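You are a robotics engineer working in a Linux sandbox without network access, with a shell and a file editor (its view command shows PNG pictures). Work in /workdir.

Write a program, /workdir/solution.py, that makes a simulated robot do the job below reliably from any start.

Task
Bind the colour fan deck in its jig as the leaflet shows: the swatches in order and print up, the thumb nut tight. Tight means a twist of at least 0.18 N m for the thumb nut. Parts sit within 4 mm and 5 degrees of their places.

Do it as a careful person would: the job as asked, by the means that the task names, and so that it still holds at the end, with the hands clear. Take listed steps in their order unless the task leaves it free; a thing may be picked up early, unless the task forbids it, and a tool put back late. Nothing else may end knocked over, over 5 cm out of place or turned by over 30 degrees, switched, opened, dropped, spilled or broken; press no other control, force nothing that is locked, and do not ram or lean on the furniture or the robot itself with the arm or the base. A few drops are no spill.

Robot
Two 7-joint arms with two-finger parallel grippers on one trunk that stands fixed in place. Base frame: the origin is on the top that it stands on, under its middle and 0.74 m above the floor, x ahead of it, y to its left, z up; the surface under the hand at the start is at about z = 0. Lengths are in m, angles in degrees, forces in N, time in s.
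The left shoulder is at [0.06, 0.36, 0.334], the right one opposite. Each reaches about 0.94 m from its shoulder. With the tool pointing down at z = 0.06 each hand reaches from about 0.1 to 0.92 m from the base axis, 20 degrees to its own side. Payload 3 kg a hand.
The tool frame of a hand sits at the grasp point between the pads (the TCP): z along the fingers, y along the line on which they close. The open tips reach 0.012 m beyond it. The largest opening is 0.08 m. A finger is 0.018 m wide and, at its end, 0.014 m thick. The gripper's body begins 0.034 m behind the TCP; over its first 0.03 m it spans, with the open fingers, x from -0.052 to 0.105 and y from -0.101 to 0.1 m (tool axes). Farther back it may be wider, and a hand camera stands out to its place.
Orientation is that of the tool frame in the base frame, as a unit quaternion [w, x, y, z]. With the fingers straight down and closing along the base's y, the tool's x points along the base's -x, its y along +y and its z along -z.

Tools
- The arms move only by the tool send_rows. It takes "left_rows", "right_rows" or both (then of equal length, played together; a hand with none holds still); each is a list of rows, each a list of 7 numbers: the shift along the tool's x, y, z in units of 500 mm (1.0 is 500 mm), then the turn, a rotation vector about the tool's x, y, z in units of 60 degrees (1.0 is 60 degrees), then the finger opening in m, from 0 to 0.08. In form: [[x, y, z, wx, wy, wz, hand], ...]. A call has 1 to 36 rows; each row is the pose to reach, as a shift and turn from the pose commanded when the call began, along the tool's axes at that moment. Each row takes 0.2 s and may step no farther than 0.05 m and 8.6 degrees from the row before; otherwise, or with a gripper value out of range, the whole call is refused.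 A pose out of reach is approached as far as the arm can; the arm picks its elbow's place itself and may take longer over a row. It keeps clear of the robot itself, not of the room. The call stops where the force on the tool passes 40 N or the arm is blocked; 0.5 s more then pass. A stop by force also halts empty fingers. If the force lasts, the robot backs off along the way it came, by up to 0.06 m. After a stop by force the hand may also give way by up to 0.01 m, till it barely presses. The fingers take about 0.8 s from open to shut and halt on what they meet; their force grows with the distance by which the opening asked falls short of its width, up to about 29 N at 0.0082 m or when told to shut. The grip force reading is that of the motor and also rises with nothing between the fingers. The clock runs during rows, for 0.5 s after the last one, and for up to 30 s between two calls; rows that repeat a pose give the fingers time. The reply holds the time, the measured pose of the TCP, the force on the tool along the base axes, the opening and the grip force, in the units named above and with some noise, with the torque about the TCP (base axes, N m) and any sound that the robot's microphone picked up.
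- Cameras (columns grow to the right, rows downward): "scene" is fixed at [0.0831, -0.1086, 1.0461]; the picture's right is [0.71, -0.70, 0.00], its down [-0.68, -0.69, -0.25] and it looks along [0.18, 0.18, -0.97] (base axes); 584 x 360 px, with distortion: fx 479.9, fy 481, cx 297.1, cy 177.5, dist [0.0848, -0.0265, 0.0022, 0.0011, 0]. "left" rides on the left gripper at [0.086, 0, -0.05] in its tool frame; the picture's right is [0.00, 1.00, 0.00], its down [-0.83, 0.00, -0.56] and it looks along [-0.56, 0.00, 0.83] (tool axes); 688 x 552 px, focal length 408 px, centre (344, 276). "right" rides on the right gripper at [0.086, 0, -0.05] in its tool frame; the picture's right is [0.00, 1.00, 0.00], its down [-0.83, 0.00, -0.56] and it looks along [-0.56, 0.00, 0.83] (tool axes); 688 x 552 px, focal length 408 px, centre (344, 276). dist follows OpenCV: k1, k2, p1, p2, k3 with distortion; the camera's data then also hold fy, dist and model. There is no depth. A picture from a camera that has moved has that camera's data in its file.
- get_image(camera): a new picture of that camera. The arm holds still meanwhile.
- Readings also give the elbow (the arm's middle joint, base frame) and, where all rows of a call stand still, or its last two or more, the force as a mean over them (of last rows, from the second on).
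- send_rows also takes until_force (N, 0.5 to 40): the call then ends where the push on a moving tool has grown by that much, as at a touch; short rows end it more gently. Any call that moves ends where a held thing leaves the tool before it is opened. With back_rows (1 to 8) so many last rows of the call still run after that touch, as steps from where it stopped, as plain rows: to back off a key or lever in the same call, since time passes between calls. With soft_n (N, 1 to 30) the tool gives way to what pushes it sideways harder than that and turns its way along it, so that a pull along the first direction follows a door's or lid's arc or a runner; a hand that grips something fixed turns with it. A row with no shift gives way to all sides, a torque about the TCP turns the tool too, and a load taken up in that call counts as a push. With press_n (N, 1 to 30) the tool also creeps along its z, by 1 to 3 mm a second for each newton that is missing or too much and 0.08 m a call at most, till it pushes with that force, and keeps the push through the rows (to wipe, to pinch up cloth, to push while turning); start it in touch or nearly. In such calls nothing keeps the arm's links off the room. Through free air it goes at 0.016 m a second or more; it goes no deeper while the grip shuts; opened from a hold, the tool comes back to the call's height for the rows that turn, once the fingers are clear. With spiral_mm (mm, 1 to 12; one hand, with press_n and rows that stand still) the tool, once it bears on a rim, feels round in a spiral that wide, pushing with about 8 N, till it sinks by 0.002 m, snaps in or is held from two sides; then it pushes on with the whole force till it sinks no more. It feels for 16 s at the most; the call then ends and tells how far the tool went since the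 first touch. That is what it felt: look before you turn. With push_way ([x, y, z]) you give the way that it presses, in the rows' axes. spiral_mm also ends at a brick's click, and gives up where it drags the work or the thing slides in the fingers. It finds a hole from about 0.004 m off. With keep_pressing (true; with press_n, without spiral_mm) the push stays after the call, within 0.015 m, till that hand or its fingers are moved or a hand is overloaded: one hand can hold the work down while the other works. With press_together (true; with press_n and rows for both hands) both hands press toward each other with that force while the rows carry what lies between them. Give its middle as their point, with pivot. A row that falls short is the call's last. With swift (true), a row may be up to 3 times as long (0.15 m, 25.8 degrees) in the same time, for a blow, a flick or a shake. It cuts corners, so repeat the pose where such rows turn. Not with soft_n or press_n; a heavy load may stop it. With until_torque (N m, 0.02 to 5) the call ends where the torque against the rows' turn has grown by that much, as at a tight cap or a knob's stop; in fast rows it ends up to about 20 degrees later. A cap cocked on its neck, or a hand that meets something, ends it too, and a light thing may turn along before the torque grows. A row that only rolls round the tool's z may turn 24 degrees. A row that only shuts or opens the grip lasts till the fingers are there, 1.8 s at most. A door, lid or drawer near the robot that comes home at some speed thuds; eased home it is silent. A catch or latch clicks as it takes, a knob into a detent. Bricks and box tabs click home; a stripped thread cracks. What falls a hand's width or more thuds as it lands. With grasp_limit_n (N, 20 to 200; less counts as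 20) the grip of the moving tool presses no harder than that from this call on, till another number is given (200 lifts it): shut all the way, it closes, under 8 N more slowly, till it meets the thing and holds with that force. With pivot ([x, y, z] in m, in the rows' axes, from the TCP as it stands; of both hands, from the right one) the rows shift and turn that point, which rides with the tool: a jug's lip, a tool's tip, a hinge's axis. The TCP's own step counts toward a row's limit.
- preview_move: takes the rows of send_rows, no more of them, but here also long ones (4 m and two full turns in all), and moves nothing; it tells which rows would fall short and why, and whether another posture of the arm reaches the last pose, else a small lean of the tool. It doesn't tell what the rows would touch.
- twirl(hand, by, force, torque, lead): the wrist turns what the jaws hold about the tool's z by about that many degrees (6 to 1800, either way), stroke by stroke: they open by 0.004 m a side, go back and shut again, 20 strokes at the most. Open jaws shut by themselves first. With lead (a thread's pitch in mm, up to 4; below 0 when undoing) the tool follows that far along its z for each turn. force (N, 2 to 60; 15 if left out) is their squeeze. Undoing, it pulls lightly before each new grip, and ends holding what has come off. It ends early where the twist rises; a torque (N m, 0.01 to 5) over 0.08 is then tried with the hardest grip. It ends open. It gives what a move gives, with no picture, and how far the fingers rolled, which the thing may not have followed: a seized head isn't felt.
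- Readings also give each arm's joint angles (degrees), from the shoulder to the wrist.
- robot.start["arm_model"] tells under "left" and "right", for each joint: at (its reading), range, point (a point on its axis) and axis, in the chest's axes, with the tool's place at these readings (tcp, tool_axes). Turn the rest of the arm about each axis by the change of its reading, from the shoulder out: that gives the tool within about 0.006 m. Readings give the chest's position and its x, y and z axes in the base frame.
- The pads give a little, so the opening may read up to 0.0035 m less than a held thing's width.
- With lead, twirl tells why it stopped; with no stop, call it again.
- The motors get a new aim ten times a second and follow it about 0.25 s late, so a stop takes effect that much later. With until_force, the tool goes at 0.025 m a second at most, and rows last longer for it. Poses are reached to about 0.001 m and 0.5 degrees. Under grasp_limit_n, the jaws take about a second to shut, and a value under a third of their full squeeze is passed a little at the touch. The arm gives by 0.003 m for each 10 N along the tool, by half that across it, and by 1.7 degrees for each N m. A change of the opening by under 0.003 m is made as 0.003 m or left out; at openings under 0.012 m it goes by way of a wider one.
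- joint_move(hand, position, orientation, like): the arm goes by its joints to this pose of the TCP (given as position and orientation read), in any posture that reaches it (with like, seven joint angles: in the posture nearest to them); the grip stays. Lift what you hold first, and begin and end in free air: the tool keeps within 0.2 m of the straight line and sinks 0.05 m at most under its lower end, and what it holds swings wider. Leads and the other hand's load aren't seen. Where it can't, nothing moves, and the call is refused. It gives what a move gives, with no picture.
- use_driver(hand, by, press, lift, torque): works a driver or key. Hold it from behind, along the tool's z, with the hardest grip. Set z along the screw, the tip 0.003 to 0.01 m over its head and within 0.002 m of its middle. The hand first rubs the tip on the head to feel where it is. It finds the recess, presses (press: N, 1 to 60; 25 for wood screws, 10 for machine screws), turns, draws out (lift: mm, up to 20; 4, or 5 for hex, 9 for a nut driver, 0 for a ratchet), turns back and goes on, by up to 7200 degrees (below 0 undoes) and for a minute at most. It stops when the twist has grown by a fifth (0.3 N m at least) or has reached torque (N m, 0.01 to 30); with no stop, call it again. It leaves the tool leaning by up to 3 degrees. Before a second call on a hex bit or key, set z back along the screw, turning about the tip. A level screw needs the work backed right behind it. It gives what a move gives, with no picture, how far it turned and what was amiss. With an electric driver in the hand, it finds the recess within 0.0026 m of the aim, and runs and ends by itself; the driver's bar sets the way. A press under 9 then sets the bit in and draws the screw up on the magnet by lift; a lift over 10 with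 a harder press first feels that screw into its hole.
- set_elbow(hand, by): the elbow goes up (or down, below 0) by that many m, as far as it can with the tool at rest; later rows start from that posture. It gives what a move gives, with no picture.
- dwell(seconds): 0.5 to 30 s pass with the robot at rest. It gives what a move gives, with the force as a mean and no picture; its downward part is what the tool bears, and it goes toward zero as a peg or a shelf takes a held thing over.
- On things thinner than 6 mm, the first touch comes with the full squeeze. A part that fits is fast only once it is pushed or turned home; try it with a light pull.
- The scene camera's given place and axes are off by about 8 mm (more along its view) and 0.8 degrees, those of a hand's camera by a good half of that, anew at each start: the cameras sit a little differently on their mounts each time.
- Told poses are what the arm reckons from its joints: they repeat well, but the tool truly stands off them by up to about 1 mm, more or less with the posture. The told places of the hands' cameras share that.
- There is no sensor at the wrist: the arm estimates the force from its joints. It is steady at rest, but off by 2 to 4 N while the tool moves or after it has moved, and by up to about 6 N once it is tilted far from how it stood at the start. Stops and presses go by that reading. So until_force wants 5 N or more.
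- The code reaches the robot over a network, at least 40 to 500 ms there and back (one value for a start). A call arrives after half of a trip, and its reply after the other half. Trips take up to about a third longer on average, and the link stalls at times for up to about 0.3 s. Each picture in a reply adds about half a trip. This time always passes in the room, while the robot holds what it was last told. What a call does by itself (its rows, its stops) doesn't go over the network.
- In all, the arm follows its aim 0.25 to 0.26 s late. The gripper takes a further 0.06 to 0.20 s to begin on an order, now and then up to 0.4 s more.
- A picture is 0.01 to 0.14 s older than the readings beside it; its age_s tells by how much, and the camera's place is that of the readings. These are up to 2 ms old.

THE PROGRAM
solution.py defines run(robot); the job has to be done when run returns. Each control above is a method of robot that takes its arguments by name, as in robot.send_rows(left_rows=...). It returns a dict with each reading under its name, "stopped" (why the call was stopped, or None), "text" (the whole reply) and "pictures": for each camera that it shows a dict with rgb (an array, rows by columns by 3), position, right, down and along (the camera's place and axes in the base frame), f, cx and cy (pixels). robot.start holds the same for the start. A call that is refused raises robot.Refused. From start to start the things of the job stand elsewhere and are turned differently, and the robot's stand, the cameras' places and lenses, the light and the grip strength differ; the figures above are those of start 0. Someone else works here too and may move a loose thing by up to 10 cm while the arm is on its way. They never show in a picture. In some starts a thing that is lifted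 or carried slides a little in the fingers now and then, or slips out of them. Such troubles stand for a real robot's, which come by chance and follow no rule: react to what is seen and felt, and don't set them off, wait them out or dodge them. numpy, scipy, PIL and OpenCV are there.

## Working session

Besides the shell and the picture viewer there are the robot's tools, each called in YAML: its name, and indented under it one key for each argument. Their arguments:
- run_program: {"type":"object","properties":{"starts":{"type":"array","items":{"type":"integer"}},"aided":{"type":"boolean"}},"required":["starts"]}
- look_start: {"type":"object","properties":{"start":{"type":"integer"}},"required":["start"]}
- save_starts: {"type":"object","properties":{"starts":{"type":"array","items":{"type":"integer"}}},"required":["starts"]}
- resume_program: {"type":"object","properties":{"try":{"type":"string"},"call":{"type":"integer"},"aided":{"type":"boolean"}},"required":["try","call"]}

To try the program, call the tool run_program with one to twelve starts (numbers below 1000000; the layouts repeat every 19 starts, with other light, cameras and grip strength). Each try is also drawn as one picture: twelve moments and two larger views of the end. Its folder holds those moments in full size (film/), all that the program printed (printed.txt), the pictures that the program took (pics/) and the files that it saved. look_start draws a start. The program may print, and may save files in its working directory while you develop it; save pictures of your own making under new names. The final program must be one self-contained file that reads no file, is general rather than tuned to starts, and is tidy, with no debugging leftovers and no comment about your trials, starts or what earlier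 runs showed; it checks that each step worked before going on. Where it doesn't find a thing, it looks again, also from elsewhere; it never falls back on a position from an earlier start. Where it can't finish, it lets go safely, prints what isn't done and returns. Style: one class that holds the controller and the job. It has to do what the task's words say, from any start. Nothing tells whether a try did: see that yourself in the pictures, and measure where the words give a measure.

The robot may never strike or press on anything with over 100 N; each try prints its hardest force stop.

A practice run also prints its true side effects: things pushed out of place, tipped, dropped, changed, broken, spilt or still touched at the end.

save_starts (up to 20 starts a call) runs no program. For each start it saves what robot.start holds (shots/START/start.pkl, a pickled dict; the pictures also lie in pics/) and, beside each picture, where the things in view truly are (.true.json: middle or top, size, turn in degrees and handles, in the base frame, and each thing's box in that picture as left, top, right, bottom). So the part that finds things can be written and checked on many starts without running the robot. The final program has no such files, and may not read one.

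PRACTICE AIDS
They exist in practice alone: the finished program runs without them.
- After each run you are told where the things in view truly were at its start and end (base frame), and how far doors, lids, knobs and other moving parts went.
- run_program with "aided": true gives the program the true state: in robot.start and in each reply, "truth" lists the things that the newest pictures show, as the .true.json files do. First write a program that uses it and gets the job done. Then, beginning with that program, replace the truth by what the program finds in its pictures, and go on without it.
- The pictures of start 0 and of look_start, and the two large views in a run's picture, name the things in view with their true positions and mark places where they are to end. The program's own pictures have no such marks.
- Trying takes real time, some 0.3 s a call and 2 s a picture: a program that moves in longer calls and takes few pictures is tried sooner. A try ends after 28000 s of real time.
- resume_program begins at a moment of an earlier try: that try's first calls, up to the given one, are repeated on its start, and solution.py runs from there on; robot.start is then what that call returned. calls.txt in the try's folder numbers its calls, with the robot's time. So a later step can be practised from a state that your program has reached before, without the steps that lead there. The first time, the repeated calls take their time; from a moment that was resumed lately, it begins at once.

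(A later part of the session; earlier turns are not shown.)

```bash
cd /workdir/dev; wc -l main.py; sed -n 1,420p main.py
```

```text
1704 main.py
"""Binds the colour fan deck in its jig: back cover, swatches, front cover, collar, thumb nut.

Poses are 4 x 4 matrices. A part's frame sits on its top face at the middle of its hole (or at
the foot of its post), z up out of the print, x toward the far end. The jig's frame sits on the
table under its middle, x pointing away from the label.
"""
from contextlib import suppress
from functools import cache
from itertools import islice, product
from types import SimpleNamespace

import cv2
import numpy as np
from numpy.linalg import inv, norm
from scipy import ndimage
from scipy.optimize import least_squares, linprog
from scipy.spatial.transform import Rotation

HANDS = ("left", "right")

# The parts in the leaflet's order: name, shape and colour (in a light that shows the table as WOOD).
PARTS = (
    ("back cover", "cover", (72, 69, 67)),
    ("purple swatch", "strip", (110, 72, 128)),
    ("blue swatch", "strip", (76, 92, 167)),
    ("teal swatch", "strip", (53, 130, 125)),
    ("green swatch", "strip", (106, 168, 80)),
    ("yellow swatch", "strip", (228, 188, 54)),
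    ("orange swatch", "strip", (207, 109, 49)),
    ("red swatch", "strip", (207, 74, 67)),
    ("pink swatch", "strip", (209, 130, 148)),
    ("front cover", "strip", (244, 230, 214)),
    ("spacer collar", "collar", (140, 135, 128)),
    ("thumb nut", "nut", (150, 105, 30)),
)
WOOD = np.array([160.0, 125.0, 90.0])
JIG_COLOUR = (100, 72, 52)

# Sizes in m.
NEAR_END, FAR_END, HALF_WIDTH = -0.015, 0.110, 0.020
MIDDLE = (NEAR_END + FAR_END) / 2
PLATE = (NEAR_END, FAR_END, -HALF_WIDTH, HALF_WIDTH)
POST_LENGTH, POST_WIDTH = 0.057, 0.008
THICKNESS = {"cover": 0.004, "strip": 0.004, "collar": 0.009, "nut": 0.013}
BALANCE = {"cover": 0.025, "strip": MIDDLE, "collar": 0.0, "nut": 0.0}
RINGS = {"collar": (0.0045, 0.0095), "nut": (0.0042, 0.0131)}
PRINT_BOX = (0.072, 0.103, -0.014, 0.014)
POST_CORNERS = tuple(product((-0.0045, 0.0045), (-0.0045, 0.0045), (0, POST_LENGTH)))
JIG_BOX = (-0.084, 0.084, -0.039, 0.039)
JIG_BED = (-0.0625, 0.0625, -0.014, 0.014)
JIG_LABEL = (-0.0835, -0.0745, -0.0222, 0.0222)
JIG_SCREWS = tuple(product((-0.076, 0.076), (-0.031, 0.031)))
JIG_PINS = ((-0.048, 0.025, 0.028), (-0.048, -0.025, 0.028), (-0.0675, 0, 0.028),
            (0.0675, 0, 0.028), (0.045, 0.0255, 0.067), (0.045, -0.0255, 0.067))
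JIG_BASE_TOP, JIG_BED_TOP, SCREW_TOP, SCREW_RADIUS = 0.008, 0.018, 0.009, 0.0032
POST_TOP = JIG_BED_TOP + THICKNESS["cover"] + POST_LENGTH
BOARD_BOX = (-0.135, 0.135, -0.112, 0.112)
BOARD_RIBS = tuple((x - 0.005, x + 0.005, *BOARD_BOX[2:]) for x in (-0.118, -0.042, 0.042, 0.118))
BOARD_SLOTS = tuple(product((-0.08, 0.08), (-0.075, 0, 0.075), [0]))
BOARD_TOP, RIB_TOP, SWATCH_TOP = 0.005, 0.014, 0.018
FINGERTIP = 0.012

WORKSPACE = (-0.02, 0.69, -0.66, 0.90)
CELL, GRAIN = 0.005, 0.00125
NEAREST_LEAFLET, LEAFLET_SLOPE, LEAFLET_TOP = 0.455, 0.58, 0.27
POT_TOP, ARCH_TOP = 0.053, 0.089
BLOCKED, REGRASP = 4.0, 6.0
CARRY_HEIGHT = 0.112
SWING_ROOM = 0.045
THREAD_PITCH, THREAD_LEAD_IN = 1.25, 0.0045
NUT_TORQUE, PROOF_TORQUE = 0.3, 0.2
READY, PARKED = (25.0, -20, 0, 130, 0, 70, 0), (-20.0, -25, 0, 70, 0, 110, 0)

# Offsets (mm) at which a part is offered to the post in turn; the camera is least sure along its own side.
PROBES = ((0, 0), (1.4, 0), (-1.4, 0), (0, 0), (2.8, 0), (-2.8, 0),
          *product((0.7, -0.7, 2.1, -2.1), (1.2, -1.2)), (4, 0), (-4, 0), (0, 2.4), (0, -2.4))

# How far a pose may be from its guess: mm along and degrees about its own axes.
FLAT = (30, 30, 0.1, 0.1, 0.1, 20)
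UNTILTED = (30, 30, 10, 0.02, 0.02, 20)
LOOSE = (30, 30, 10, 8, 8, 20)
FIXED = (3, 3, 0.05, 0.02, 0.02, 0.5)
ON_POST = (1, 1, 3, 0.3, 0.3, 0.01)


class Setback(Exception):
    """A step did not work; the part has to be found and taken again."""


class OutOfReach(Setback):
    """An arm does not get to a pose; nothing has been disturbed."""


def frame(at=(0, 0, 0), yaw=0.0, pitch=0.0, roll=0.0):
    pose = np.eye(4)
    pose[:3, :3] = Rotation.from_euler("ZYX", [yaw, pitch, roll], degrees=True).as_matrix()
    pose[:3, 3] = at
    return pose


def downward(at, yaw=0.0, lean=0.0):
    """A tool pose with the fingers down and the camera on the -x side; lean < 0 raises the camera."""
    return frame(at, yaw, 180 - lean)


def nudge(change):
    """The small motion given as mm along and degrees about three axes."""
    pose = np.eye(4)
    pose[:3, :3] = cv2.Rodrigues(np.radians(change[3:]))[0]
    pose[:3, 3] = np.divide(change[:3], 1000)
    return pose


def overturned(pose):
    """A plate's pose with its faces swapped."""
    return pose @ frame((0, 0, -THICKNESS["strip"]), roll=180)


def raised(pose, by):
    return frame((0, 0, by)) @ pose


def carry(pose, points):
    return np.asarray(points) @ pose[:3, :3].T + pose[:3, 3]


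def yaw_of(pose):
    return np.degrees(np.arctan2(pose[1, 0], pose[0, 0]))


def tilt_of(pose):
    return np.degrees(np.arccos(np.clip(pose[2, 2], -1, 1)))


def gap(first, second):
    """Distance (m) and angle (degrees) between two poses."""
    step = inv(first) @ second
    return norm(step[:3, 3]), np.degrees(Rotation.from_matrix(step[:3, :3]).magnitude())


def patch(box, z, rows, columns):
    """A grid of points on a level rectangle."""
    return np.array(list(product(np.linspace(*box[:2], rows), np.linspace(*box[2:], columns), [z])))


def spokes(count):
    angle = np.arange(count) * 2 * np.pi / count
    return np.c_[np.cos(angle), np.sin(angle), np.zeros(count)]


def within(x, y, box, margin=0.0):
    return (x > box[0] - margin) & (x < box[1] + margin) & (y > box[2] - margin) & (y < box[3] + margin)


def best_of(scored):
    return max(scored, key=lambda item: item[1])


def hue_gap(rgb, colour):
    """How far colours are apart, whatever their brightness."""
    rgb, colour = np.asarray(rgb, np.float32) + 1, np.asarray(colour, np.float32) + 1
    return norm(rgb / rgb.sum(-1, keepdims=True) - colour / colour.sum(), axis=-1)


class FanDeckBinder:
    """Controls the two arms and does the job."""

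    def __init__(self, robot):
        self.robot = robot
        self.reading = robot.start
        self.arm = {hand: {key: np.array(value) for key, value in robot.start["arm_model"][hand].items()}
                    for hand in HANDS}
        self.aim = {hand: self.tool(hand) for hand in HANDS}
        self.opening = dict.fromkeys(HANDS, 0.08)
        self.held = dict.fromkeys(HANDS)
        self.mount = {hand: inv(self.tool(hand)) @ self.told_camera(robot.start["pictures"][hand])
                      for hand in HANDS}
        self.mount_error = {hand: np.eye(4) for hand in HANDS}
        self.gain = dict.fromkeys(HANDS)
        self.parts = [SimpleNamespace(name=name, shape=shape, colour=colour, pose=None, in_hand=None, grasp=None,
                                      taken_from=None, tried=[], misses=0, lettering=0.06, done=False)
                      for name, shape, colour in PARTS]
        self.jig = SimpleNamespace(name="jig", shape="jig", colour=JIG_COLOUR, pose=None, done=True)
        self.jig_seen_by = {}
        self.post = np.array([-MIDDLE, 0.0])
        self.boards = []
        self.clutter = None
        self.frontier = np.full(round((WORKSPACE[3] - WORKSPACE[2]) / CELL), NEAREST_LEAFLET)
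        self.random = np.random.default_rng(0)

    # ------------------------------------------------------------------ kinematics

    def chain(self, hand, angles):
        """Joint points, joint axes and tool poses for rows of joint angles."""
        arm = self.arm[hand]
        turn = np.tile(np.eye(3), (len(angles), 1, 1))
        shift = np.tile(self.reading["chest position"], (len(angles), 1))
        points, axes = [], []
        for axis, point, angle in zip(arm["axis"], arm["point"], np.radians(angles - arm["at"]).T):
            cross = np.cross(np.eye(3), axis / norm(axis))
            points.append(turn @ point + shift)
            axes.append(turn @ axis)
            angle = angle[:, None, None]
            turn = turn @ (np.eye(3) + np.sin(angle) * cross + (1 - np.cos(angle)) * (cross @ cross))
            shift = points[-1] - turn @ point
        tools = np.tile(np.eye(4), (len(angles), 1, 1))
        tools[:, :3, :3] = turn @ Rotation.from_matrix(arm["tool_axes"].T).as_matrix()
        tools[:, :3, 3] = turn @ arm["tcp"] + shift
        return np.stack(points, 1), np.stack(axes, 1), tools

    def solve(self, hand, goals, angles, rounds):
        """Joint angles that reach the goals from the given ones, and whether each does."""
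        low, high = self.arm[hand]["range"].T + [[1], [-1]]
        for _ in range(rounds):
            points, axes, tools = self.chain(hand, angles)
            twist = Rotation.from_matrix(goals[:, :3, :3] @ tools[:, :3, :3].mT).as_rotvec()
            miss = np.c_[goals[:, :3, 3] - tools[:, :3, 3], 0.25 * twist]
            jacobian = np.concatenate([np.cross(axes, tools[:, None, :3, 3] - points), 0.25 * axes], 2)
            ease = np.clip(np.minimum(angles - low, high - angles) / 12, 0.05, 1)[..., None]
            step = ease * jacobian @ np.linalg.solve(
                jacobian.mT @ (ease * jacobian) + 1e-4 * np.eye(6), miss[..., None])
            step = np.degrees(step[..., 0])
            angles = np.clip(angles + step / np.maximum(1, abs(step).max(1, keepdims=True) / 25), low, high)
        return angles, norm(miss, axis=1) < 5e-4

    def balls(self, hand, angles):
        """The arm as balls: middles and radii; 0-1 are the shoulder, 9 and on the wrist and hand."""
        points, axes, tools = self.chain(hand, angles)
        shoulder, upper, elbow, wrist = (points[:, i] for i in (0, 2, 3, 4))
        forearm = wrist + axes[:, 4] * ((elbow - wrist) * axes[:, 4]).sum(1, keepdims=True)
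        balls = [(shoulder + side * axes[:, 1], 0.075) for side in (-0.065, 0.065)]
        balls += [(shoulder + part * (upper - shoulder), 0.06) for part in (0.4, 0.7)]
        balls += [(elbow + side * axes[:, 3], 0.065) for side in (-0.05, 0.05)]
        balls += [(forearm + part * (wrist - forearm), 0.06) for part in (0.25, 0.5, 0.75)]
        balls += [(wrist + side * axes[:, 5], 0.045) for side in (-0.06, 0.02)]
        on_tool = [((0, 0, z), 0.046) for z in (-0.13, -0.18, -0.23)]
        on_tool += [((0, y, -0.065), 0.03) for y in (-0.075, 0.075)]
        on_tool += [((0, 0, -0.08), 0.053), ((0.092, 0, -0.058), 0.02), ((0, 0, 0), FINGERTIP)]
        part = self.held[hand]
        if part is not None:
            on_tool += [(corner, 0.001) for corner in carry(part.in_hand, self.corners(part))]
        balls += [(tools[:, :3, :3] @ np.array(at) + tools[:, :3, 3], radius) for at, radius in on_tool]
        return np.stack([ball[0] for ball in balls], 1), np.array([ball[1] for ball in balls])

    def clearances(self, hand, angles, other_angles=None):
        """For each posture, the room to the robot itself, above the work and before the leaflets."""
        middles, radii = self.balls(hand, angles)
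        x, y, z = np.moveaxis(middles, 2, 0)

        def column(at_x, at_y, radius, top):
            return np.hypot(np.maximum(np.hypot(x - at_x, y - at_y) - radius, 0), np.maximum(z - top, 0)) - radii

        room = [column(0.02 - 0.24 * z, 0, 0.035, np.inf), column(-0.01, 0, 0.06, 0.125)]
        for arm, size in product(self.arm.values(), ((0.103, 0.16), (0.063, 0.334))):
            room.append(column(*arm["point"][0, :2], *size)[:, 7:])
        others = [(middles[:, :3], radii[:3], 9)]
        if other_angles is not None:
            others.append((*self.balls(self.other(hand), other_angles[None]), 0))
        for centres, sizes, first in others:
            apart = norm(middles[:, first:, None] - centres[:, None], axis=3)
            room.append((apart - sizes).min(2) - radii[first:])
        aside = np.arange(-6, 7) * 0.015
        front = (self.free_up_to(y[..., None] + aside) + (LEAFLET_SLOPE * z - x)[..., None]) * 0.86
        front = np.hypot(np.maximum(front, 0), aside).min(2) + np.minimum(front[..., 6], 0)
        ahead = np.minimum(front, WORKSPACE[1] - x) - radii
        return np.c_[np.concatenate(room, 1).min(1), (z - radii).min(1) - 0.092, ahead.min(1)]

    def free_up_to(self, y):
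        """The x at which the leaflets, which lean away from the robot, stand on the table."""
        return self.frontier[np.clip(np.int32((y - WORKSPACE[2]) / CELL), 0, len(self.frontier) - 1)]

    def postures(self, hand, lows, highs):
        """For pairs of a low and a high tool pose: the best posture at the high one, and its cost."""
        inward = 1 if hand == "right" else -1
        away = np.array(lows)[:, :2, 3] - self.arm[hand]["point"][0, :2]
        seeds = np.array([(-0.6 * swing, 10 - 0.4 * abs(swing), swing, 125, wrist, 45, roll)
                          for swing, wrist in ((0, 0), (60, 40), (-60, -40), (100, 100), (-100, -100))
                          for roll in (-150, -45, 60)])
        angles = np.tile(seeds, (len(lows), 1))
        angles[:, 0] += np.repeat(inward * np.degrees(np.arctan2(away[:, 1], away[:, 0])), len(seeds))
        low, high = self.arm[hand]["range"].T
        cost = np.zeros(len(angles))
        for goals, rounds, nearest in ((lows, 30, -0.025), (highs, 10, 0.0)):
            before = angles
            angles, reached = self.solve(hand, np.repeat(goals, len(seeds), 0), angles, rounds)
            spare = np.minimum(np.minimum(angles - low, high - angles).min(1), angles[:, 3] - 30)
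            room, _, ahead = self.clearances(hand, angles).T
            cost = np.maximum(cost, np.where(reached & (room > -0.015) & (ahead > nearest), 0, np.inf)
                              + np.maximum(0.015 - ahead, 0) / 0.015
                              + (np.maximum(16 - spare, 0) / 8) ** 2
                              + (np.maximum(0.025 - room, 0) / 0.015) ** 2
                              + (abs(angles[:, 2]) + abs(angles[:, 4])) / 120)
        cost += np.maximum(abs(angles - before).max(1) - 35, 0) / 10
        best = cost.reshape(len(lows), -1).argmin(1) + np.arange(len(lows)) * len(seeds)
        return angles[best], cost[best]

    # ---------------------------------------------------------------------- motion

    @staticmethod
    def other(hand):
        return HANDS[1 - HANDS.index(hand)]

    def tool(self, hand):
        pose = frame(self.reading[hand + "_position"])
        pose[:3, :3] = Rotation.from_quat(self.reading[hand + "_orientation"], scalar_first=True).as_matrix()
        return pose

    def joints(self, hand):
        return np.array(self.reading[hand + "_joint angles"])

    def holds(self, hand, grasp):
        return abs(self.reading[hand + "_opening"] - grasp.width) < min(0.004, 0.8 * grasp.width)

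    def check_hold(self, hand):
        part = self.held[hand]
        if part is None:
            return
        part.pose = self.tool(hand) @ part.in_hand
        if not self.holds(hand, part.grasp):
            self.held[hand] = None
            raise Setback(f"the {part.name} is not between the fingers")

    def row(self, hand, pose):
        step = inv(self.aim[hand]) @ pose
        turn = Rotation.from_matrix(step[:3, :3]).as_rotvec(degrees=True)
        return np.r_[step[:3, 3] / 0.5, turn / 60]

    def in_reach(self, hand, *poses):
        rows = [[*self.row(hand, pose).tolist(), self.opening[hand]] for pose in poses]
        return "fall short" not in self.robot.preview_move(**{hand + "_rows": rows})["text"]

    def move(self, hand, goal, stride=0.03, rest=1, **options):
        """Moves the tool in a straight line. Returns False where something stopped it."""
        start, whole = self.aim[hand], self.row(hand, goal)
        length, angle = gap(start, goal)
        count = int(np.clip(np.ceil(max(length / stride, angle / 8)), 1, 36 - rest))
        shares = np.minimum(np.arange(1, count + rest + 1) / count, 1)
        rows = [[*(whole * share).tolist(), self.opening[hand]] for share in shares]
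        self.reading = self.robot.send_rows(**{hand + "_rows": rows}, **options)
        self.aim[hand] = goal
        if self.reading["stopped"] and length > 1e-4:
            share = (self.tool(hand) - start)[:3, 3] @ (goal - start)[:3, 3] / length ** 2
            self.aim[hand] = start @ nudge(whole * share * np.repeat([500, 60], 3))
        off, turned = gap(self.aim[hand], self.tool(hand))
        if off > 0.004 or turned > 2:
            self.aim[hand] = self.tool(hand)
        self.check_hold(hand)
        return not self.reading["stopped"] and off <= 0.004

    def settle(self, hand, goal):
        """Moves the tool and takes out what it is left short."""
        self.move(hand, goal, 0.015, rest=2)
        for _ in range(3):
            miss = (goal - self.tool(hand))[:3, 3]
            if norm(miss) < 0.0011:
                break
            self.aim[hand] = frame(-0.5 * miss) @ self.aim[hand]
            self.move(hand, goal, rest=2)

    def set_fingers(self, hand, opening):
        self.opening[hand] = float(opening)
        self.move(hand, self.aim[hand], rest=3)

    def let_go(self, hand):
        self.held[hand] = None
        self.set_fingers(hand, min(self.reading[hand + "_opening"] + 0.013, 0.08))

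    def rise(self, hand):
        """Lifts the hand and what it holds straight up until they are above the work."""
        lack = -self.clearances(hand, self.joints(hand)[None])[0, 1]
        if lack > 0:
            self.move(hand, raised(self.aim[hand], lack + 0.01), 0.02)

    def find_way(self, hand, goal):
        """Postures that lead to the goal clear of the robot, the work, the leaflets and the wall."""
        start, beside = self.joints(hand), self.joints(self.other(hand))
        needed = np.minimum(self.clearances(hand, np.array([start, goal]), beside).min(0), (SWING_ROOM, 0.004, 0.035))
        shares = np.linspace(0, 1, 16)[:, None]
        low, high = self.arm[hand]["range"].T
        best = (np.inf, None)
        for spread, count in ((0, 1), (8, 80), (20, 200), (45, 500)):
            vias = start + (goal - start) * self.random.uniform(0.25, 0.75, (count, 1, 1))
            vias = np.clip(vias + self.random.normal(0, spread, (count, 1, 7)), low + 1, high - 1)
            ways = np.concatenate([start + (vias - start) * shares, vias + (goal - vias) * shares], 1)
            room = self.clearances(hand, ways.reshape(-1, 7), beside).reshape(count, -1, 3)
            lack = np.maximum(needed - 0.004 - room.min(1), 0).max(1)
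            pick = np.argmin(1e6 * lack + norm(np.diff(ways, axis=1), axis=2).sum(1))
            if lack[pick] < best[0]:
                best = (lack[pick], [vias[pick, 0], goal] if spread else [goal])
            if best[0] == 0:
                break
        if best[0] > 0.008:
            raise OutOfReach(f"there is no clear way for the {hand} arm")
        return best[1]

    def swing(self, hand, goal):
        """Turns the joints evenly to a posture, in pieces that are nearly straight."""
        start = self.joints(hand)
        way = self.chain(hand, np.linspace(start, goal, 9))[2][:, :3, 3]
        bulge = norm(way - np.linspace(way[0], way[-1], 9), axis=1).max()
        pieces = 1 + int(max(abs(goal - start)[:6].max() / 70, np.sqrt(bulge / 0.1)))
        for angles in np.linspace(start, goal, pieces + 1)[1:]:
            before, pose = self.tool(hand), self.chain(hand, angles[None])[2][0]
            quaternion = Rotation.from_matrix(pose[:3, :3]).as_quat(scalar_first=True)
            self.reading = self.robot.joint_move(hand=hand, position=pose[:3, 3].tolist(),
                                                 orientation=quaternion.tolist(), like=angles.tolist())
            arrived = not self.reading["stopped"] and gap(pose, self.tool(hand))[0] < 0.006
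            self.aim[hand] = pose if arrived else self.tool(hand)
            self.check_hold(hand)
            if self.reading["stopped"]:
                back = (before - self.aim[hand])[:3, 3]
                self.move(hand, frame(back * 0.04 / max(norm(back), 0.04)) @ self.aim[hand], 0.005)
                raise Setback(f"the {hand} arm was stopped on its way")

    def roomy(self, hand, angles):
        """The nearest posture toward the table's middle that leaves room for a swing of the arm."""
        pose = self.chain(hand, angles[None])[2][0]
        goals = np.array([frame(share * (0.4 - pose[0, 3], -pose[1, 3], 0)) @ pose
                          for share in np.linspace(0, 0.6, 9)[:, None]])
        options, reached = self.solve(hand, goals, np.tile(angles, (len(goals), 1)), 15)
```

```bash
cd /workdir/dev; sed -n 420,860p main.py
```

```text
        options, reached = self.solve(hand, goals, np.tile(angles, (len(goals), 1)), 15)
        room, _, ahead = self.clearances(hand, options, self.joints(self.other(hand))).T
        return options[np.argmax(np.minimum(room, SWING_ROOM) + (reached & (ahead >= min(ahead[0], 0))))]

    def glide(self, hand, angles):
        """Moves the tool straight to where a posture has it."""
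        pose = self.chain(hand, angles[None])[2][0]
        if gap(pose, self.tool(hand))[0] > 0.008 and not self.move(hand, pose, 0.02):
            raise OutOfReach(f"the {hand} arm stops short")

    def travel(self, hand, goal):
        """Takes the arm through free air to a posture, if need be by way of its ready one."""
        if abs(goal - self.joints(hand)).max() < 1:
            return
        self.rise(hand)
        with suppress(OutOfReach):
            self.glide(hand, self.roomy(hand, self.joints(hand)))
        for stops in ([goal], [np.array(READY), goal]):
            with suppress(self.robot.Refused, OutOfReach):
                for stop in stops:
                    for corner in self.find_way(hand, self.roomy(hand, stop)):
                        self.swing(hand, corner)
                break
        else:
            raise OutOfReach(f"the {hand} arm finds no way")
        self.glide(hand, goal)

    def park(self, hand, beside=None):
        """Raises an arm out of the way, turned aside where the other arm's posture needs that."""
        now = self.joints(hand)
        options = np.array([(turn, *PARKED[1:]) for turn in (PARKED[0], 0, -45, 20, -70, 40)])
        if abs(now - PARKED)[1:].max() < 15:
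            options = np.r_[[now], options]
        room = self.clearances(hand, options, beside)[:, 0]
        self.travel(hand, options[np.argmax(room > min(room.max() - 0.004, SWING_ROOM))])

    def go_above(self, hand, lows, highs, penalties=0.0):
        """Goes to the easiest of the high poses from which its low one is in reach; returns which."""
        angles, cost = self.postures(hand, lows, highs)
        cost = cost + penalties + abs(angles - self.joints(hand)).max(1) / 300
        for pick in np.argsort(cost)[:min(4, np.isfinite(cost).sum())]:
            with suppress(OutOfReach):
                self.park(self.other(hand), angles[pick])
                self.travel(hand, angles[pick])
                if lows is highs or self.in_reach(hand, highs[pick], lows[pick]):
                    return pick
        raise OutOfReach(f"the {hand} arm does not reach")

    # ---------------------------------------------------------------------- cameras

    @staticmethod
    def told_camera(picture):
        pose = frame(picture["position"])
        pose[:3, :3] = Rotation.from_matrix(np.c_[picture["right"], picture["down"], picture["along"]]).as_matrix()
        return pose

    def camera(self, view):
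        return view.told @ self.mount_error[view.hand]

    def project(self, view, points, camera=None):
        local = carry(inv(self.camera(view) if camera is None else camera), points)
        return local[..., :2] / np.maximum(local[..., 2:], 0.005) * view.focal + view.centre

    @staticmethod
    def sample(image, pixels):
        values = cv2.remap(image, np.float32(pixels).reshape(len(pixels), -1, 2), None, cv2.INTER_LINEAR)
        return values.reshape(pixels.shape[:-1] + image.shape[2:])

    def blot(self, mask, view, points, border=7):
        """Clears the mask where the body with these corners is seen."""
        pixels = np.clip(self.project(view, points), -9000, 9000)
        hull = cv2.convexHull(np.int32(pixels.round()))
        cv2.fillConvexPoly(mask, hull, 0)
        cv2.polylines(mask, [hull], True, 0, border)

    def look(self, hand):
        """Takes a picture, balanced so that the table has the colour WOOD."""
        picture = self.robot.get_image(camera=hand)["pictures"][hand]
        told = self.told_camera(picture)
        view = SimpleNamespace(hand=hand, told=told, tool=told @ inv(self.mount[hand]), focal=picture["f"],
                               centre=np.array([picture["cx"], picture["cy"]]), rgb=np.float32(picture["rgb"]),
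                               opening=self.reading[hand + "_opening"])
        view.clear = np.zeros(view.rgb.shape[:2], np.float32)
        view.clear[5:-5, 5:-5] = 1
        for side in (-1, 1):
            finger = [(x, side * (view.opening / 2 + y), z) for x in (-0.0105, 0.0105)
                      for y, z in ((0, 0.008), (0.015, 0.008), (0, -0.034), (0.03, -0.034))]
            self.blot(view.clear, view, carry(view.tool, finger))
        if self.gain[hand] is None:
            seen = view.rgb[::4, ::4].reshape(-1, 3)
            wood = WOOD
            for tolerance in (0.06, 0.03, 0.02):
                wood = np.median(seen[hue_gap(seen, wood) < tolerance], 0)
            self.gain[hand] = np.float32(WOOD / wood)
        view.rgb *= self.gain[hand]
        return view

    def look_at(self, hand, point, distance, yaws=(0,), leans=(-34,)):
        """Takes a picture of a point from whichever of the given sides is easiest."""
        poses = [downward((0, 0, 0), yaw, lean) for lean in leans for yaw in yaws]
        poses = [frame(point - carry(pose @ self.mount[hand], (0, -0.1 * distance, distance))) @ pose
                 for pose in poses]
        self.go_above(hand, poses, poses)
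        if self.held[hand] is None:
            self.opening[hand] = 0.08
        self.move(hand, self.aim[hand])
        return self.look(hand)

    def open_table(self, view):
        """The mask of what the picture shows clear of the leaflets, whose paper and drawings look like parts."""
        if self.clutter is None:
            return view.clear
        camera, hidden = self.camera(view), False
        pixels = np.indices(view.clear.shape)[::-1, ::4, ::4].transpose(1, 2, 0) + 1.5
        rays = (pixels - view.centre) / view.focal @ camera[:3, :2].T + camera[:3, 2]
        slant = np.moveaxis(rays[..., :2] / np.maximum(-rays[..., 2:], 0.01), 2, 0)
        for z in np.linspace(0, min(camera[2, 3], LEAFLET_TOP), 16):
            x, y = camera[:2, 3, None, None] + slant * (camera[2, 3] - z)
            hidden |= x > self.free_up_to(y) + LEAFLET_SLOPE * z
        return view.clear * cv2.resize(np.float32(~hidden), view.clear.shape[::-1])

    def top_view(self, view, z, step, box=WORKSPACE):
        """The picture laid onto a level plane: colours, where they are valid, and the points."""
        x, y = np.meshgrid(np.arange(*box[:2], step), np.arange(*box[2:], step), indexing="ij")
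        points = np.stack([x, y, np.full_like(x, z)], -1)
        pixels = self.project(view, points)
        valid = self.sample(view.clear, pixels) > 0.99
        crop = (ndimage.find_objects(np.uint8(valid)) or [np.s_[:2, :2]])[0]
        return self.sample(cv2.GaussianBlur(view.rgb, (0, 0), 0.8), pixels[crop]), valid[crop], points[crop]

    # ----------------------------------------------------------------- fitting poses

    @staticmethod
    def corners(thing):
        if thing.shape == "jig":
            return np.array(list(product(JIG_BOX[:2], JIG_BOX[2:], (0, JIG_BED_TOP))))
        if thing.shape in RINGS:
            rim = spokes(8) * RINGS[thing.shape][1]
            return np.r_[rim, rim - (0, 0, THICKNESS[thing.shape])]
        return np.array(list(product((NEAR_END, FAR_END), (-HALF_WIDTH, HALF_WIDTH), (-THICKNESS["strip"], 0))))

    @staticmethod
    def outline(shape, eye):
        """A shape as seen from the eye: edge points, directions out of its face, points on the face."""
        def rectangle(box, top, bottom, out):
            for axis, end in product((0, 1), (0, 1)):
                normal = np.eye(3)[axis] * (2 * end - 1)
                first, last = box[2 - 2 * axis:4 - 2 * axis]
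                points = np.empty((int(np.clip((last - first) / 0.002, 6, 32)), 3))
                points[:, axis] = box[2 * axis + end]
                points[:, 1 - axis] = np.linspace(first + 0.002, last - 0.002, len(points))
                points[:, 2] = bottom if (eye - points[0])[axis] * normal[axis] > 0 else top
                yield points, np.tile(out * normal, (len(points), 1))

        def circle(middle, radius, out, count):
            return middle + radius * spokes(count), out * spokes(count)

        if shape == "jig":
            edges = [circle((x, y, SCREW_TOP), SCREW_RADIUS, -1, 12) for x, y in JIG_SCREWS]
            edges += rectangle(JIG_LABEL, JIG_BASE_TOP, JIG_BASE_TOP, -1)
            face = patch((-0.068, 0.068, -0.034, 0.034), JIG_BASE_TOP, 30, 2)
        elif shape in RINGS:
            inner, outer = RINGS[shape]
            edges = [circle(0, inner, -1, 32), circle(0, outer, 1, 32)]
            face = spokes(24) * (inner + outer) / 2
        else:
            near, far = (0, -THICKNESS[shape])[::1 if eye[2] > 0 else -1]
            edges = list(rectangle(PLATE, near, far, 1))
            face = patch((NEAR_END + 0.004, FAR_END - 0.004, -0.016, 0.016), near, 24, 5)
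        return np.concatenate([edge[0] for edge in edges]), np.concatenate([edge[1] for edge in edges]), face

    def visible(self, thing, pose, view):
        """Where in the picture nothing known stands before a thing in this pose."""
        mask = view.clear.copy()
        held = self.held[view.hand]
        if held is not None and held is not thing:
            self.blot(mask, view, carry(view.tool @ held.in_hand, self.corners(held)))
        if thing.shape == "jig":
            for part in self.parts:
                if part is not held and part.pose is not None and (part.done or part.shape == "cover"):
                    self.blot(mask, view, carry(part.pose, self.corners(part)))
        elif thing is not held and self.on_post(thing, pose) and pose[2, 3] < POST_TOP:
            post = carry(self.parts[0].pose, POST_CORNERS)
            self.blot(mask, view, np.maximum(post, (-1, -1, pose[2, 3])), 1)
        return mask

    def find_edges(self, thing, pose, view, mask, reach):
        """Looks across each expected edge for the place where the face's colour ends."""
        points, outward, face = self.outline(thing.shape, (inv(pose) @ self.camera(view))[:3, 3])
        face = self.project(view, carry(pose, face))
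        face = face[self.sample(mask, face) > 0.99]
        pixels = self.project(view, carry(pose, points))
        shown = self.sample(mask, pixels) > 0.99
        if len(face) < 4 or not shown.any():
            return None
        points, outward, pixels = points[shown], outward[shown], pixels[shown]
        along = self.project(view, carry(pose, points + 1e-4 * np.cross(outward, (0, 0, 1)))) - pixels
        along /= norm(along, axis=1, keepdims=True)
        across = along[:, ::-1] * (1, -1)
        out = self.project(view, carry(pose, points + 1e-4 * outward)) - pixels
        across *= np.sign((out * across).sum(1, keepdims=True))

        colours = self.sample(view.rgb, face)
        if thing.shape == "strip":
            colours = colours[hue_gap(colours, thing.colour) < 0.6 * hue_gap(WOOD, thing.colour)]
            if len(colours) < 4:
                return None
        colour = np.median(colours, 0)
        offsets = np.arange(-reach - 5, reach + 5.1, 0.5)
        lines = pixels[:, None] + across[:, None] * offsets[:, None]
        change = np.mean([self.sample(view.rgb, lines + side * along[:, None]) for side in (-1.5, 0, 1.5)], 0) - colour
        if thing.shape == "strip":
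            # Shading changes only the brightness, so the side faces count with the top.
            change -= 0.85 * (change @ colour)[..., None] * colour / (colour @ colour)
        change = norm(change, axis=2)
        slope = 2 * ndimage.gaussian_filter1d(change, 2, axis=1, order=1)
        peaks = (slope >= np.roll(slope, 1, 1)) & (slope > np.roll(slope, -1, 1)) & (abs(offsets) <= reach)
        merit = peaks * (self.sample(mask, lines) > 0.99) * slope / (1 + (np.roll(change, 7, 1) / 20) ** 2)
        merit /= 1 + (offsets / (1.5 * reach)) ** 2
        best, rows = np.clip(merit.argmax(1), 1, len(offsets) - 2), np.arange(len(points))
        before, peak, after = (slope[rows, best + k] for k in (-1, 0, 1))
        offset = offsets[best] + 0.25 * (before - after) / np.minimum(before - 2 * peak + after, -1e-6)
        found = merit[rows, best] > 1.2
        return SimpleNamespace(view=view, points=points[found], across=across[found], expected=len(points),
                               pixels=(pixels + across * offset[:, None])[found])

    def misfit(self, edges, pose, camera=None):
        """How many pixels each found edge lies from where the pose puts it."""
        return ((self.project(edges.view, carry(pose, edges.points), camera) - edges.pixels) * edges.across).sum(1)

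    def fit(self, thing, guess, views, spread, reaches=(12, 6, 3), about=None):
        """Fits a thing's edges to pictures. Returns its pose and the share of edges that agree."""
        masks = [self.visible(thing, guess, view) for view in views]
        about, change = guess if about is None else about, np.zeros(6)
        offset = inv(about) @ guess

        def errors(trial):
            pose = about @ nudge(trial) @ offset
            return np.concatenate([self.misfit(edges, pose) for edges in found] + [trial / spread])

        for reach in reaches:
            found = [self.find_edges(thing, about @ nudge(change) @ offset, view, mask, reach)
                     for view, mask in zip(views, masks)]
            found = [edges for edges in found if edges is not None]
            if sum(len(edges.points) for edges in found) < 16:
                return guess, 0.0
            change = self.minimise(errors, change, reach / 5)
        agreeing = (abs(errors(change)[:-6]) < 1.2).sum()
        return about @ nudge(change) @ offset, agreeing / sum(edges.expected for edges in found)

    @staticmethod
    def minimise(errors, values, scale):
        """Least squares that discounts stray edges; the last errors are one prior for each value."""
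        def loss(squares):
            rho = np.array([np.log1p(squares), 1 / (1 + squares), np.zeros_like(squares)])
            rho[0, -len(values):], rho[1, -len(values):] = squares[-len(values):], 1
            return rho

        return least_squares(errors, values, loss=loss, f_scale=scale, max_nfev=20, ftol=1e-4).x

    def calibrate(self, hand):
        """Finds how the camera really sits on the hand, by circling over a swatch on its ribs."""
        swatches = [part for part in self.parts[1:9] if part.pose is not None]
        foot = self.arm[hand]["point"][0, :2]
        swatches.sort(key=lambda part: abs(norm(self.middle(part)[:2] - foot) - 0.52)
                      + abs(self.middle(part)[0] - 0.32))
        for part in swatches[:4]:
            stations = [downward(self.middle(part) + (0, y, z), yaw) for y, z, yaw in
                        ((0, 0.2, 0), (0, 0.095, -80), (0.05, 0.095, 0), (-0.05, 0.095, 0), (0, 0.095, 80))]
            try:
                self.go_above(hand, stations[2:3], stations[:1])
            except Setback:
                continue
            views = []
            for station in stations:
                if self.in_reach(hand, station):
                    self.move(hand, station, rest=2)
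                    views.append(self.look(hand))
            if len(views) >= 4 and self.fit_mount(part, views):
                return
            self.mount_error[hand] = np.eye(4)
        raise Setback(f"the {hand} camera could not be calibrated")

    def fit_mount(self, part, views):
        """Fits the camera's seat and a level swatch together. Returns whether the pictures agree."""
        guess = self.fit(part, self.spot(part, views[0])[0], views[:1], FLAT)[0]
        guess = frame((*guess[:2, 3], SWATCH_TOP), yaw_of(guess))
        values, spread = np.zeros(12), (4, 4, 4, 0.5, 0.5, 0.5, 30, 30, 0.05, 0.02, 0.02, 20)

        def errors(trial):
            mount, pose = nudge(trial[:6]), guess @ nudge(trial[6:])
            return np.concatenate([self.misfit(edges, pose, edges.view.told @ mount) for edges in found]
                                  + [trial / spread])

        for reach in (36, 18, 8, 3):
            found = [self.find_edges(part, guess @ nudge(values[6:]), view, view.clear, reach) for view in views]
            found = [edges for edges in found if edges is not None]
            values = self.minimise(errors, values, reach / 5)
            self.mount_error[views[0].hand] = nudge(values[:6])
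        return (abs(errors(values)) < 1.2).sum() > 78 * len(views)

    # ---------------------------------------------------------------- finding things

    @staticmethod
    def middle(part):
        return carry(part.pose, (MIDDLE if part.shape in ("strip", "cover") else 0, 0, 0))

    @staticmethod
    def likeness(thing, rgb):
        """From 1 where a colour is the thing's to 0 where it is not."""
        light = rgb.sum(-1) / sum(thing.colour)
        off = hue_gap(rgb, thing.colour)
        if thing.shape == "jig":
            return np.clip((1.5 - light) / 0.3, 0, 1) * np.clip((0.08 - off) / 0.03, 0, 1)
        if thing.shape == "cover":
            return np.clip((1.6 - light) / 0.4, 0, 1) * np.clip((0.075 - off) / 0.04, 0, 1)
        if thing.shape in RINGS:
            return np.clip(0.5 + (np.minimum(hue_gap(rgb, WOOD), 0.12) - off) / 0.04, 0, 1)
        rivals = [WOOD, JIG_COLOUR] + [colour for _, _, colour in PARTS[1:10] if colour != thing.colour]
        rival = np.min([hue_gap(rgb, colour) for colour in rivals], 0)
        return np.clip(0.5 + (rival - off) / 0.04, 0, 1) * np.clip((light - 0.4) / 0.15, 0, 1)

    @staticmethod
    def match(evidence, points, step, pattern, radius, yaws, allowed=1):
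        """Slides and turns a pattern over a map; returns the best pose and its score, 1 at most."""
        axis = np.arange(-int(radius / step), int(radius / step) + 1) * step
        x, y = np.meshgrid(axis, axis, indexing="ij")
        best = (np.eye(4), -np.inf)
        for yaw in yaws:
            cos, sin = np.cos(np.radians(yaw)), np.sin(np.radians(yaw))
            kernel = np.float32(pattern(x * cos + y * sin, y * cos - x * sin))
            scores = allowed * cv2.filter2D(np.float32(evidence), -1, kernel / abs(kernel).sum(),
                                            borderType=cv2.BORDER_CONSTANT)
            if scores.max() > best[1]:
                best = (frame(points[np.unravel_index(scores.argmax(), scores.shape)], yaw), scores.max())
        return best

    def colours(self, view, pose, points):
        """The colours seen at those of a thing's points that are in view."""
        pixels = self.project(view, carry(pose, points))
        return self.sample(view.rgb, pixels)[self.sample(view.clear, pixels) > 0.99]

    def facing(self, view, pose):
        """The plate's pose with the face toward the camera on top, and how squarely its own top is seen."""
        eye = (inv(pose) @ self.camera(view))[:3, 3] - (MIDDLE, 0, 0)
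        return pose if eye[2] > 0 else overturned(pose), eye[2] / norm(eye)

    def lettering(self, view, pose, mask):
        """The contrast of fine strokes where a plate in this pose has its lettering; NaN if out of sight."""
        pose, squareness = self.facing(view, pose)
        pixels = self.project(view, carry(pose, patch(PRINT_BOX, 0, 62, 56))).reshape(62, 56, 2)
        shown = self.sample(mask, pixels) > 0.99
        if shown.mean() < 0.2 or abs(squareness) < 0.3:
            return np.nan
        light = ndimage.gaussian_filter(np.log(self.sample(view.rgb, pixels).mean(2) + 20), 1)
        return np.percentile(abs(light - ndimage.median_filter(light, (15, 5)))[shown], 85)

    def print_on_top(self, part, pose, views):
        """Whether the pictures agree that the plate's print is where this pose has it."""
        votes = 0.0
        for view in views:
            contrast = self.lettering(view, pose, view.clear)
            if np.isfinite(contrast):
                part.lettering = max(part.lettering, min(contrast, 0.2))
                votes += self.facing(view, pose)[1] * np.sign(contrast - 0.3 * part.lettering)
        return votes >= 0

    def right_way_round(self, part, pose, views):
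        """Of a plate's pose and the one turned end for end, the one with the hole or post in place."""
        trials = (pose, pose @ frame((2 * MIDDLE, 0, 0), 180))

        def post(trial, view):
            mask = view.clear.copy()
            for either in trials:
                self.blot(mask, view, carry(either, POST_CORNERS))
            axis = carry(trial, np.linspace((0, 0, 0.02), (0, 0, POST_LENGTH - 0.003), 18))
            aside = np.cross(trial[:3, 2], axis[0] - self.camera(view)[:3, 3])
            left, middle, right = (self.sample(view.rgb, self.project(view, axis + side * aside / norm(aside)))
                                   for side in (-0.007, 0, 0.007))
            ridge = np.median(np.minimum(norm(middle - left, axis=1), norm(middle - right, axis=1)))
            return np.nan_to_num(self.lettering(view, trial, mask) - 0.1) + min(ridge, 50) / 400

        def hole(trial, view):
            trial = self.facing(view, trial)[0]
            inside, around = (self.colours(view, trial, spokes(16) * radius) for radius in (0.0022, 0.009))
            if len(around) < 16:
                return 0.0
            face = np.median(around, 0)
            return np.percentile(norm(inside - face, axis=1), 25) - np.percentile(norm(around - face, axis=1), 85)

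        evidence = post if part.shape == "cover" else hole
        return max(trials, key=lambda trial: sum(evidence(trial, view) for view in views))

    def blobs(self, thing, view, z, shape, box=WORKSPACE):
        """Poses and scores (up to 1) of rectangles in the thing's colour, the likeliest first."""
        rgb, valid, points = self.top_view(view, z, 0.003, box)
        valid &= self.sample(self.open_table(view), self.project(view, points)) > 0.99
        evidence = (2 * ndimage.grey_closing(self.likeness(thing, rgb), 3) - 1) * valid
        while True:
            pose, score = self.match(evidence, points, 0.003,
                                     lambda x, y: 2.0 * within(x, y, shape) - within(x, y, shape, 0.011),
                                     np.hypot(shape[1], shape[3]) + 0.017, range(-90, 90, 5))
            yield pose, score
            evidence[norm(points - pose[:3, 3], axis=2) < 0.04] = -1

    def spot(self, part, view, box=WORKSPACE):
        """The likeliest rough pose of a plate in one picture, and its score."""
        shape = (NEAR_END - MIDDLE, FAR_END - MIDDLE, -HALF_WIDTH, HALF_WIDTH)
        pose, score = next(self.blobs(part, view, SWATCH_TOP, shape, box))
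        return pose @ frame((-MIDDLE, 0, 0)), score

    def spot_jig(self, view):
        """Poses, with scores, of the dark boards that have the jig's screws and label."""
        def fittings(x, y):
            screws = sum(np.hypot(x - a, y - b) < SCREW_RADIUS for a, b in JIG_SCREWS)
            bright, rim = 3.0 * screws + within(x, y, JIG_LABEL), within(x, y, JIG_BOX) & (abs(x) > 0.066)
            return bright - rim * bright.sum() / rim.sum()

        for pose, score in islice(self.blobs(self.jig, view, JIG_BASE_TOP, JIG_BOX), 3):
            if score < 0.25:
                return
            rgb, valid, points = self.top_view(view, JIG_BASE_TOP, 0.001, self.around(pose[:3, 3], 0.12))
            yaws = [yaw_of(pose) + half + turn for half in (0, 180) for turn in range(-8, 9)]
            pose = self.match(np.minimum(rgb[..., 2], 160) * valid, points, 0.001, fittings, 0.094, yaws,
                              norm(points - pose[:3, 3], axis=2) < 0.025)[0]
            pose, share = best_of(self.fit(self.jig, pose @ frame((0, 0, -JIG_BASE_TOP), half), [view],
                                           (5, 5, 5, 0.1, 0.1, 1), (3, 2)) for half in (0, 180))
            if share > 0.6:
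                yield frame((*pose[:2, 3], 0), yaw_of(pose)), share + score

    @staticmethod
    def around(point, radius):
        return point[0] - radius, point[0] + radius, point[1] - radius, point[1] + radius

    def spot_rings(self, part, view, z, box=WORKSPACE):
        """Rough poses of what looks like this ring, with scores: a dark hole in an even, round face."""
        inner, outer = RINGS[part.shape]
        rgb, valid, points = self.top_view(view, z, 0.001, box)
        light = np.log(rgb.mean(-1) + 10)
        pit = ndimage.gaussian_filter(light, 5) - ndimage.gaussian_filter(light, 2)
        pits = (pit == ndimage.maximum_filter(pit, 9)) & (pit > 0.08) & (ndimage.minimum_filter(valid, 15) > 0)
```

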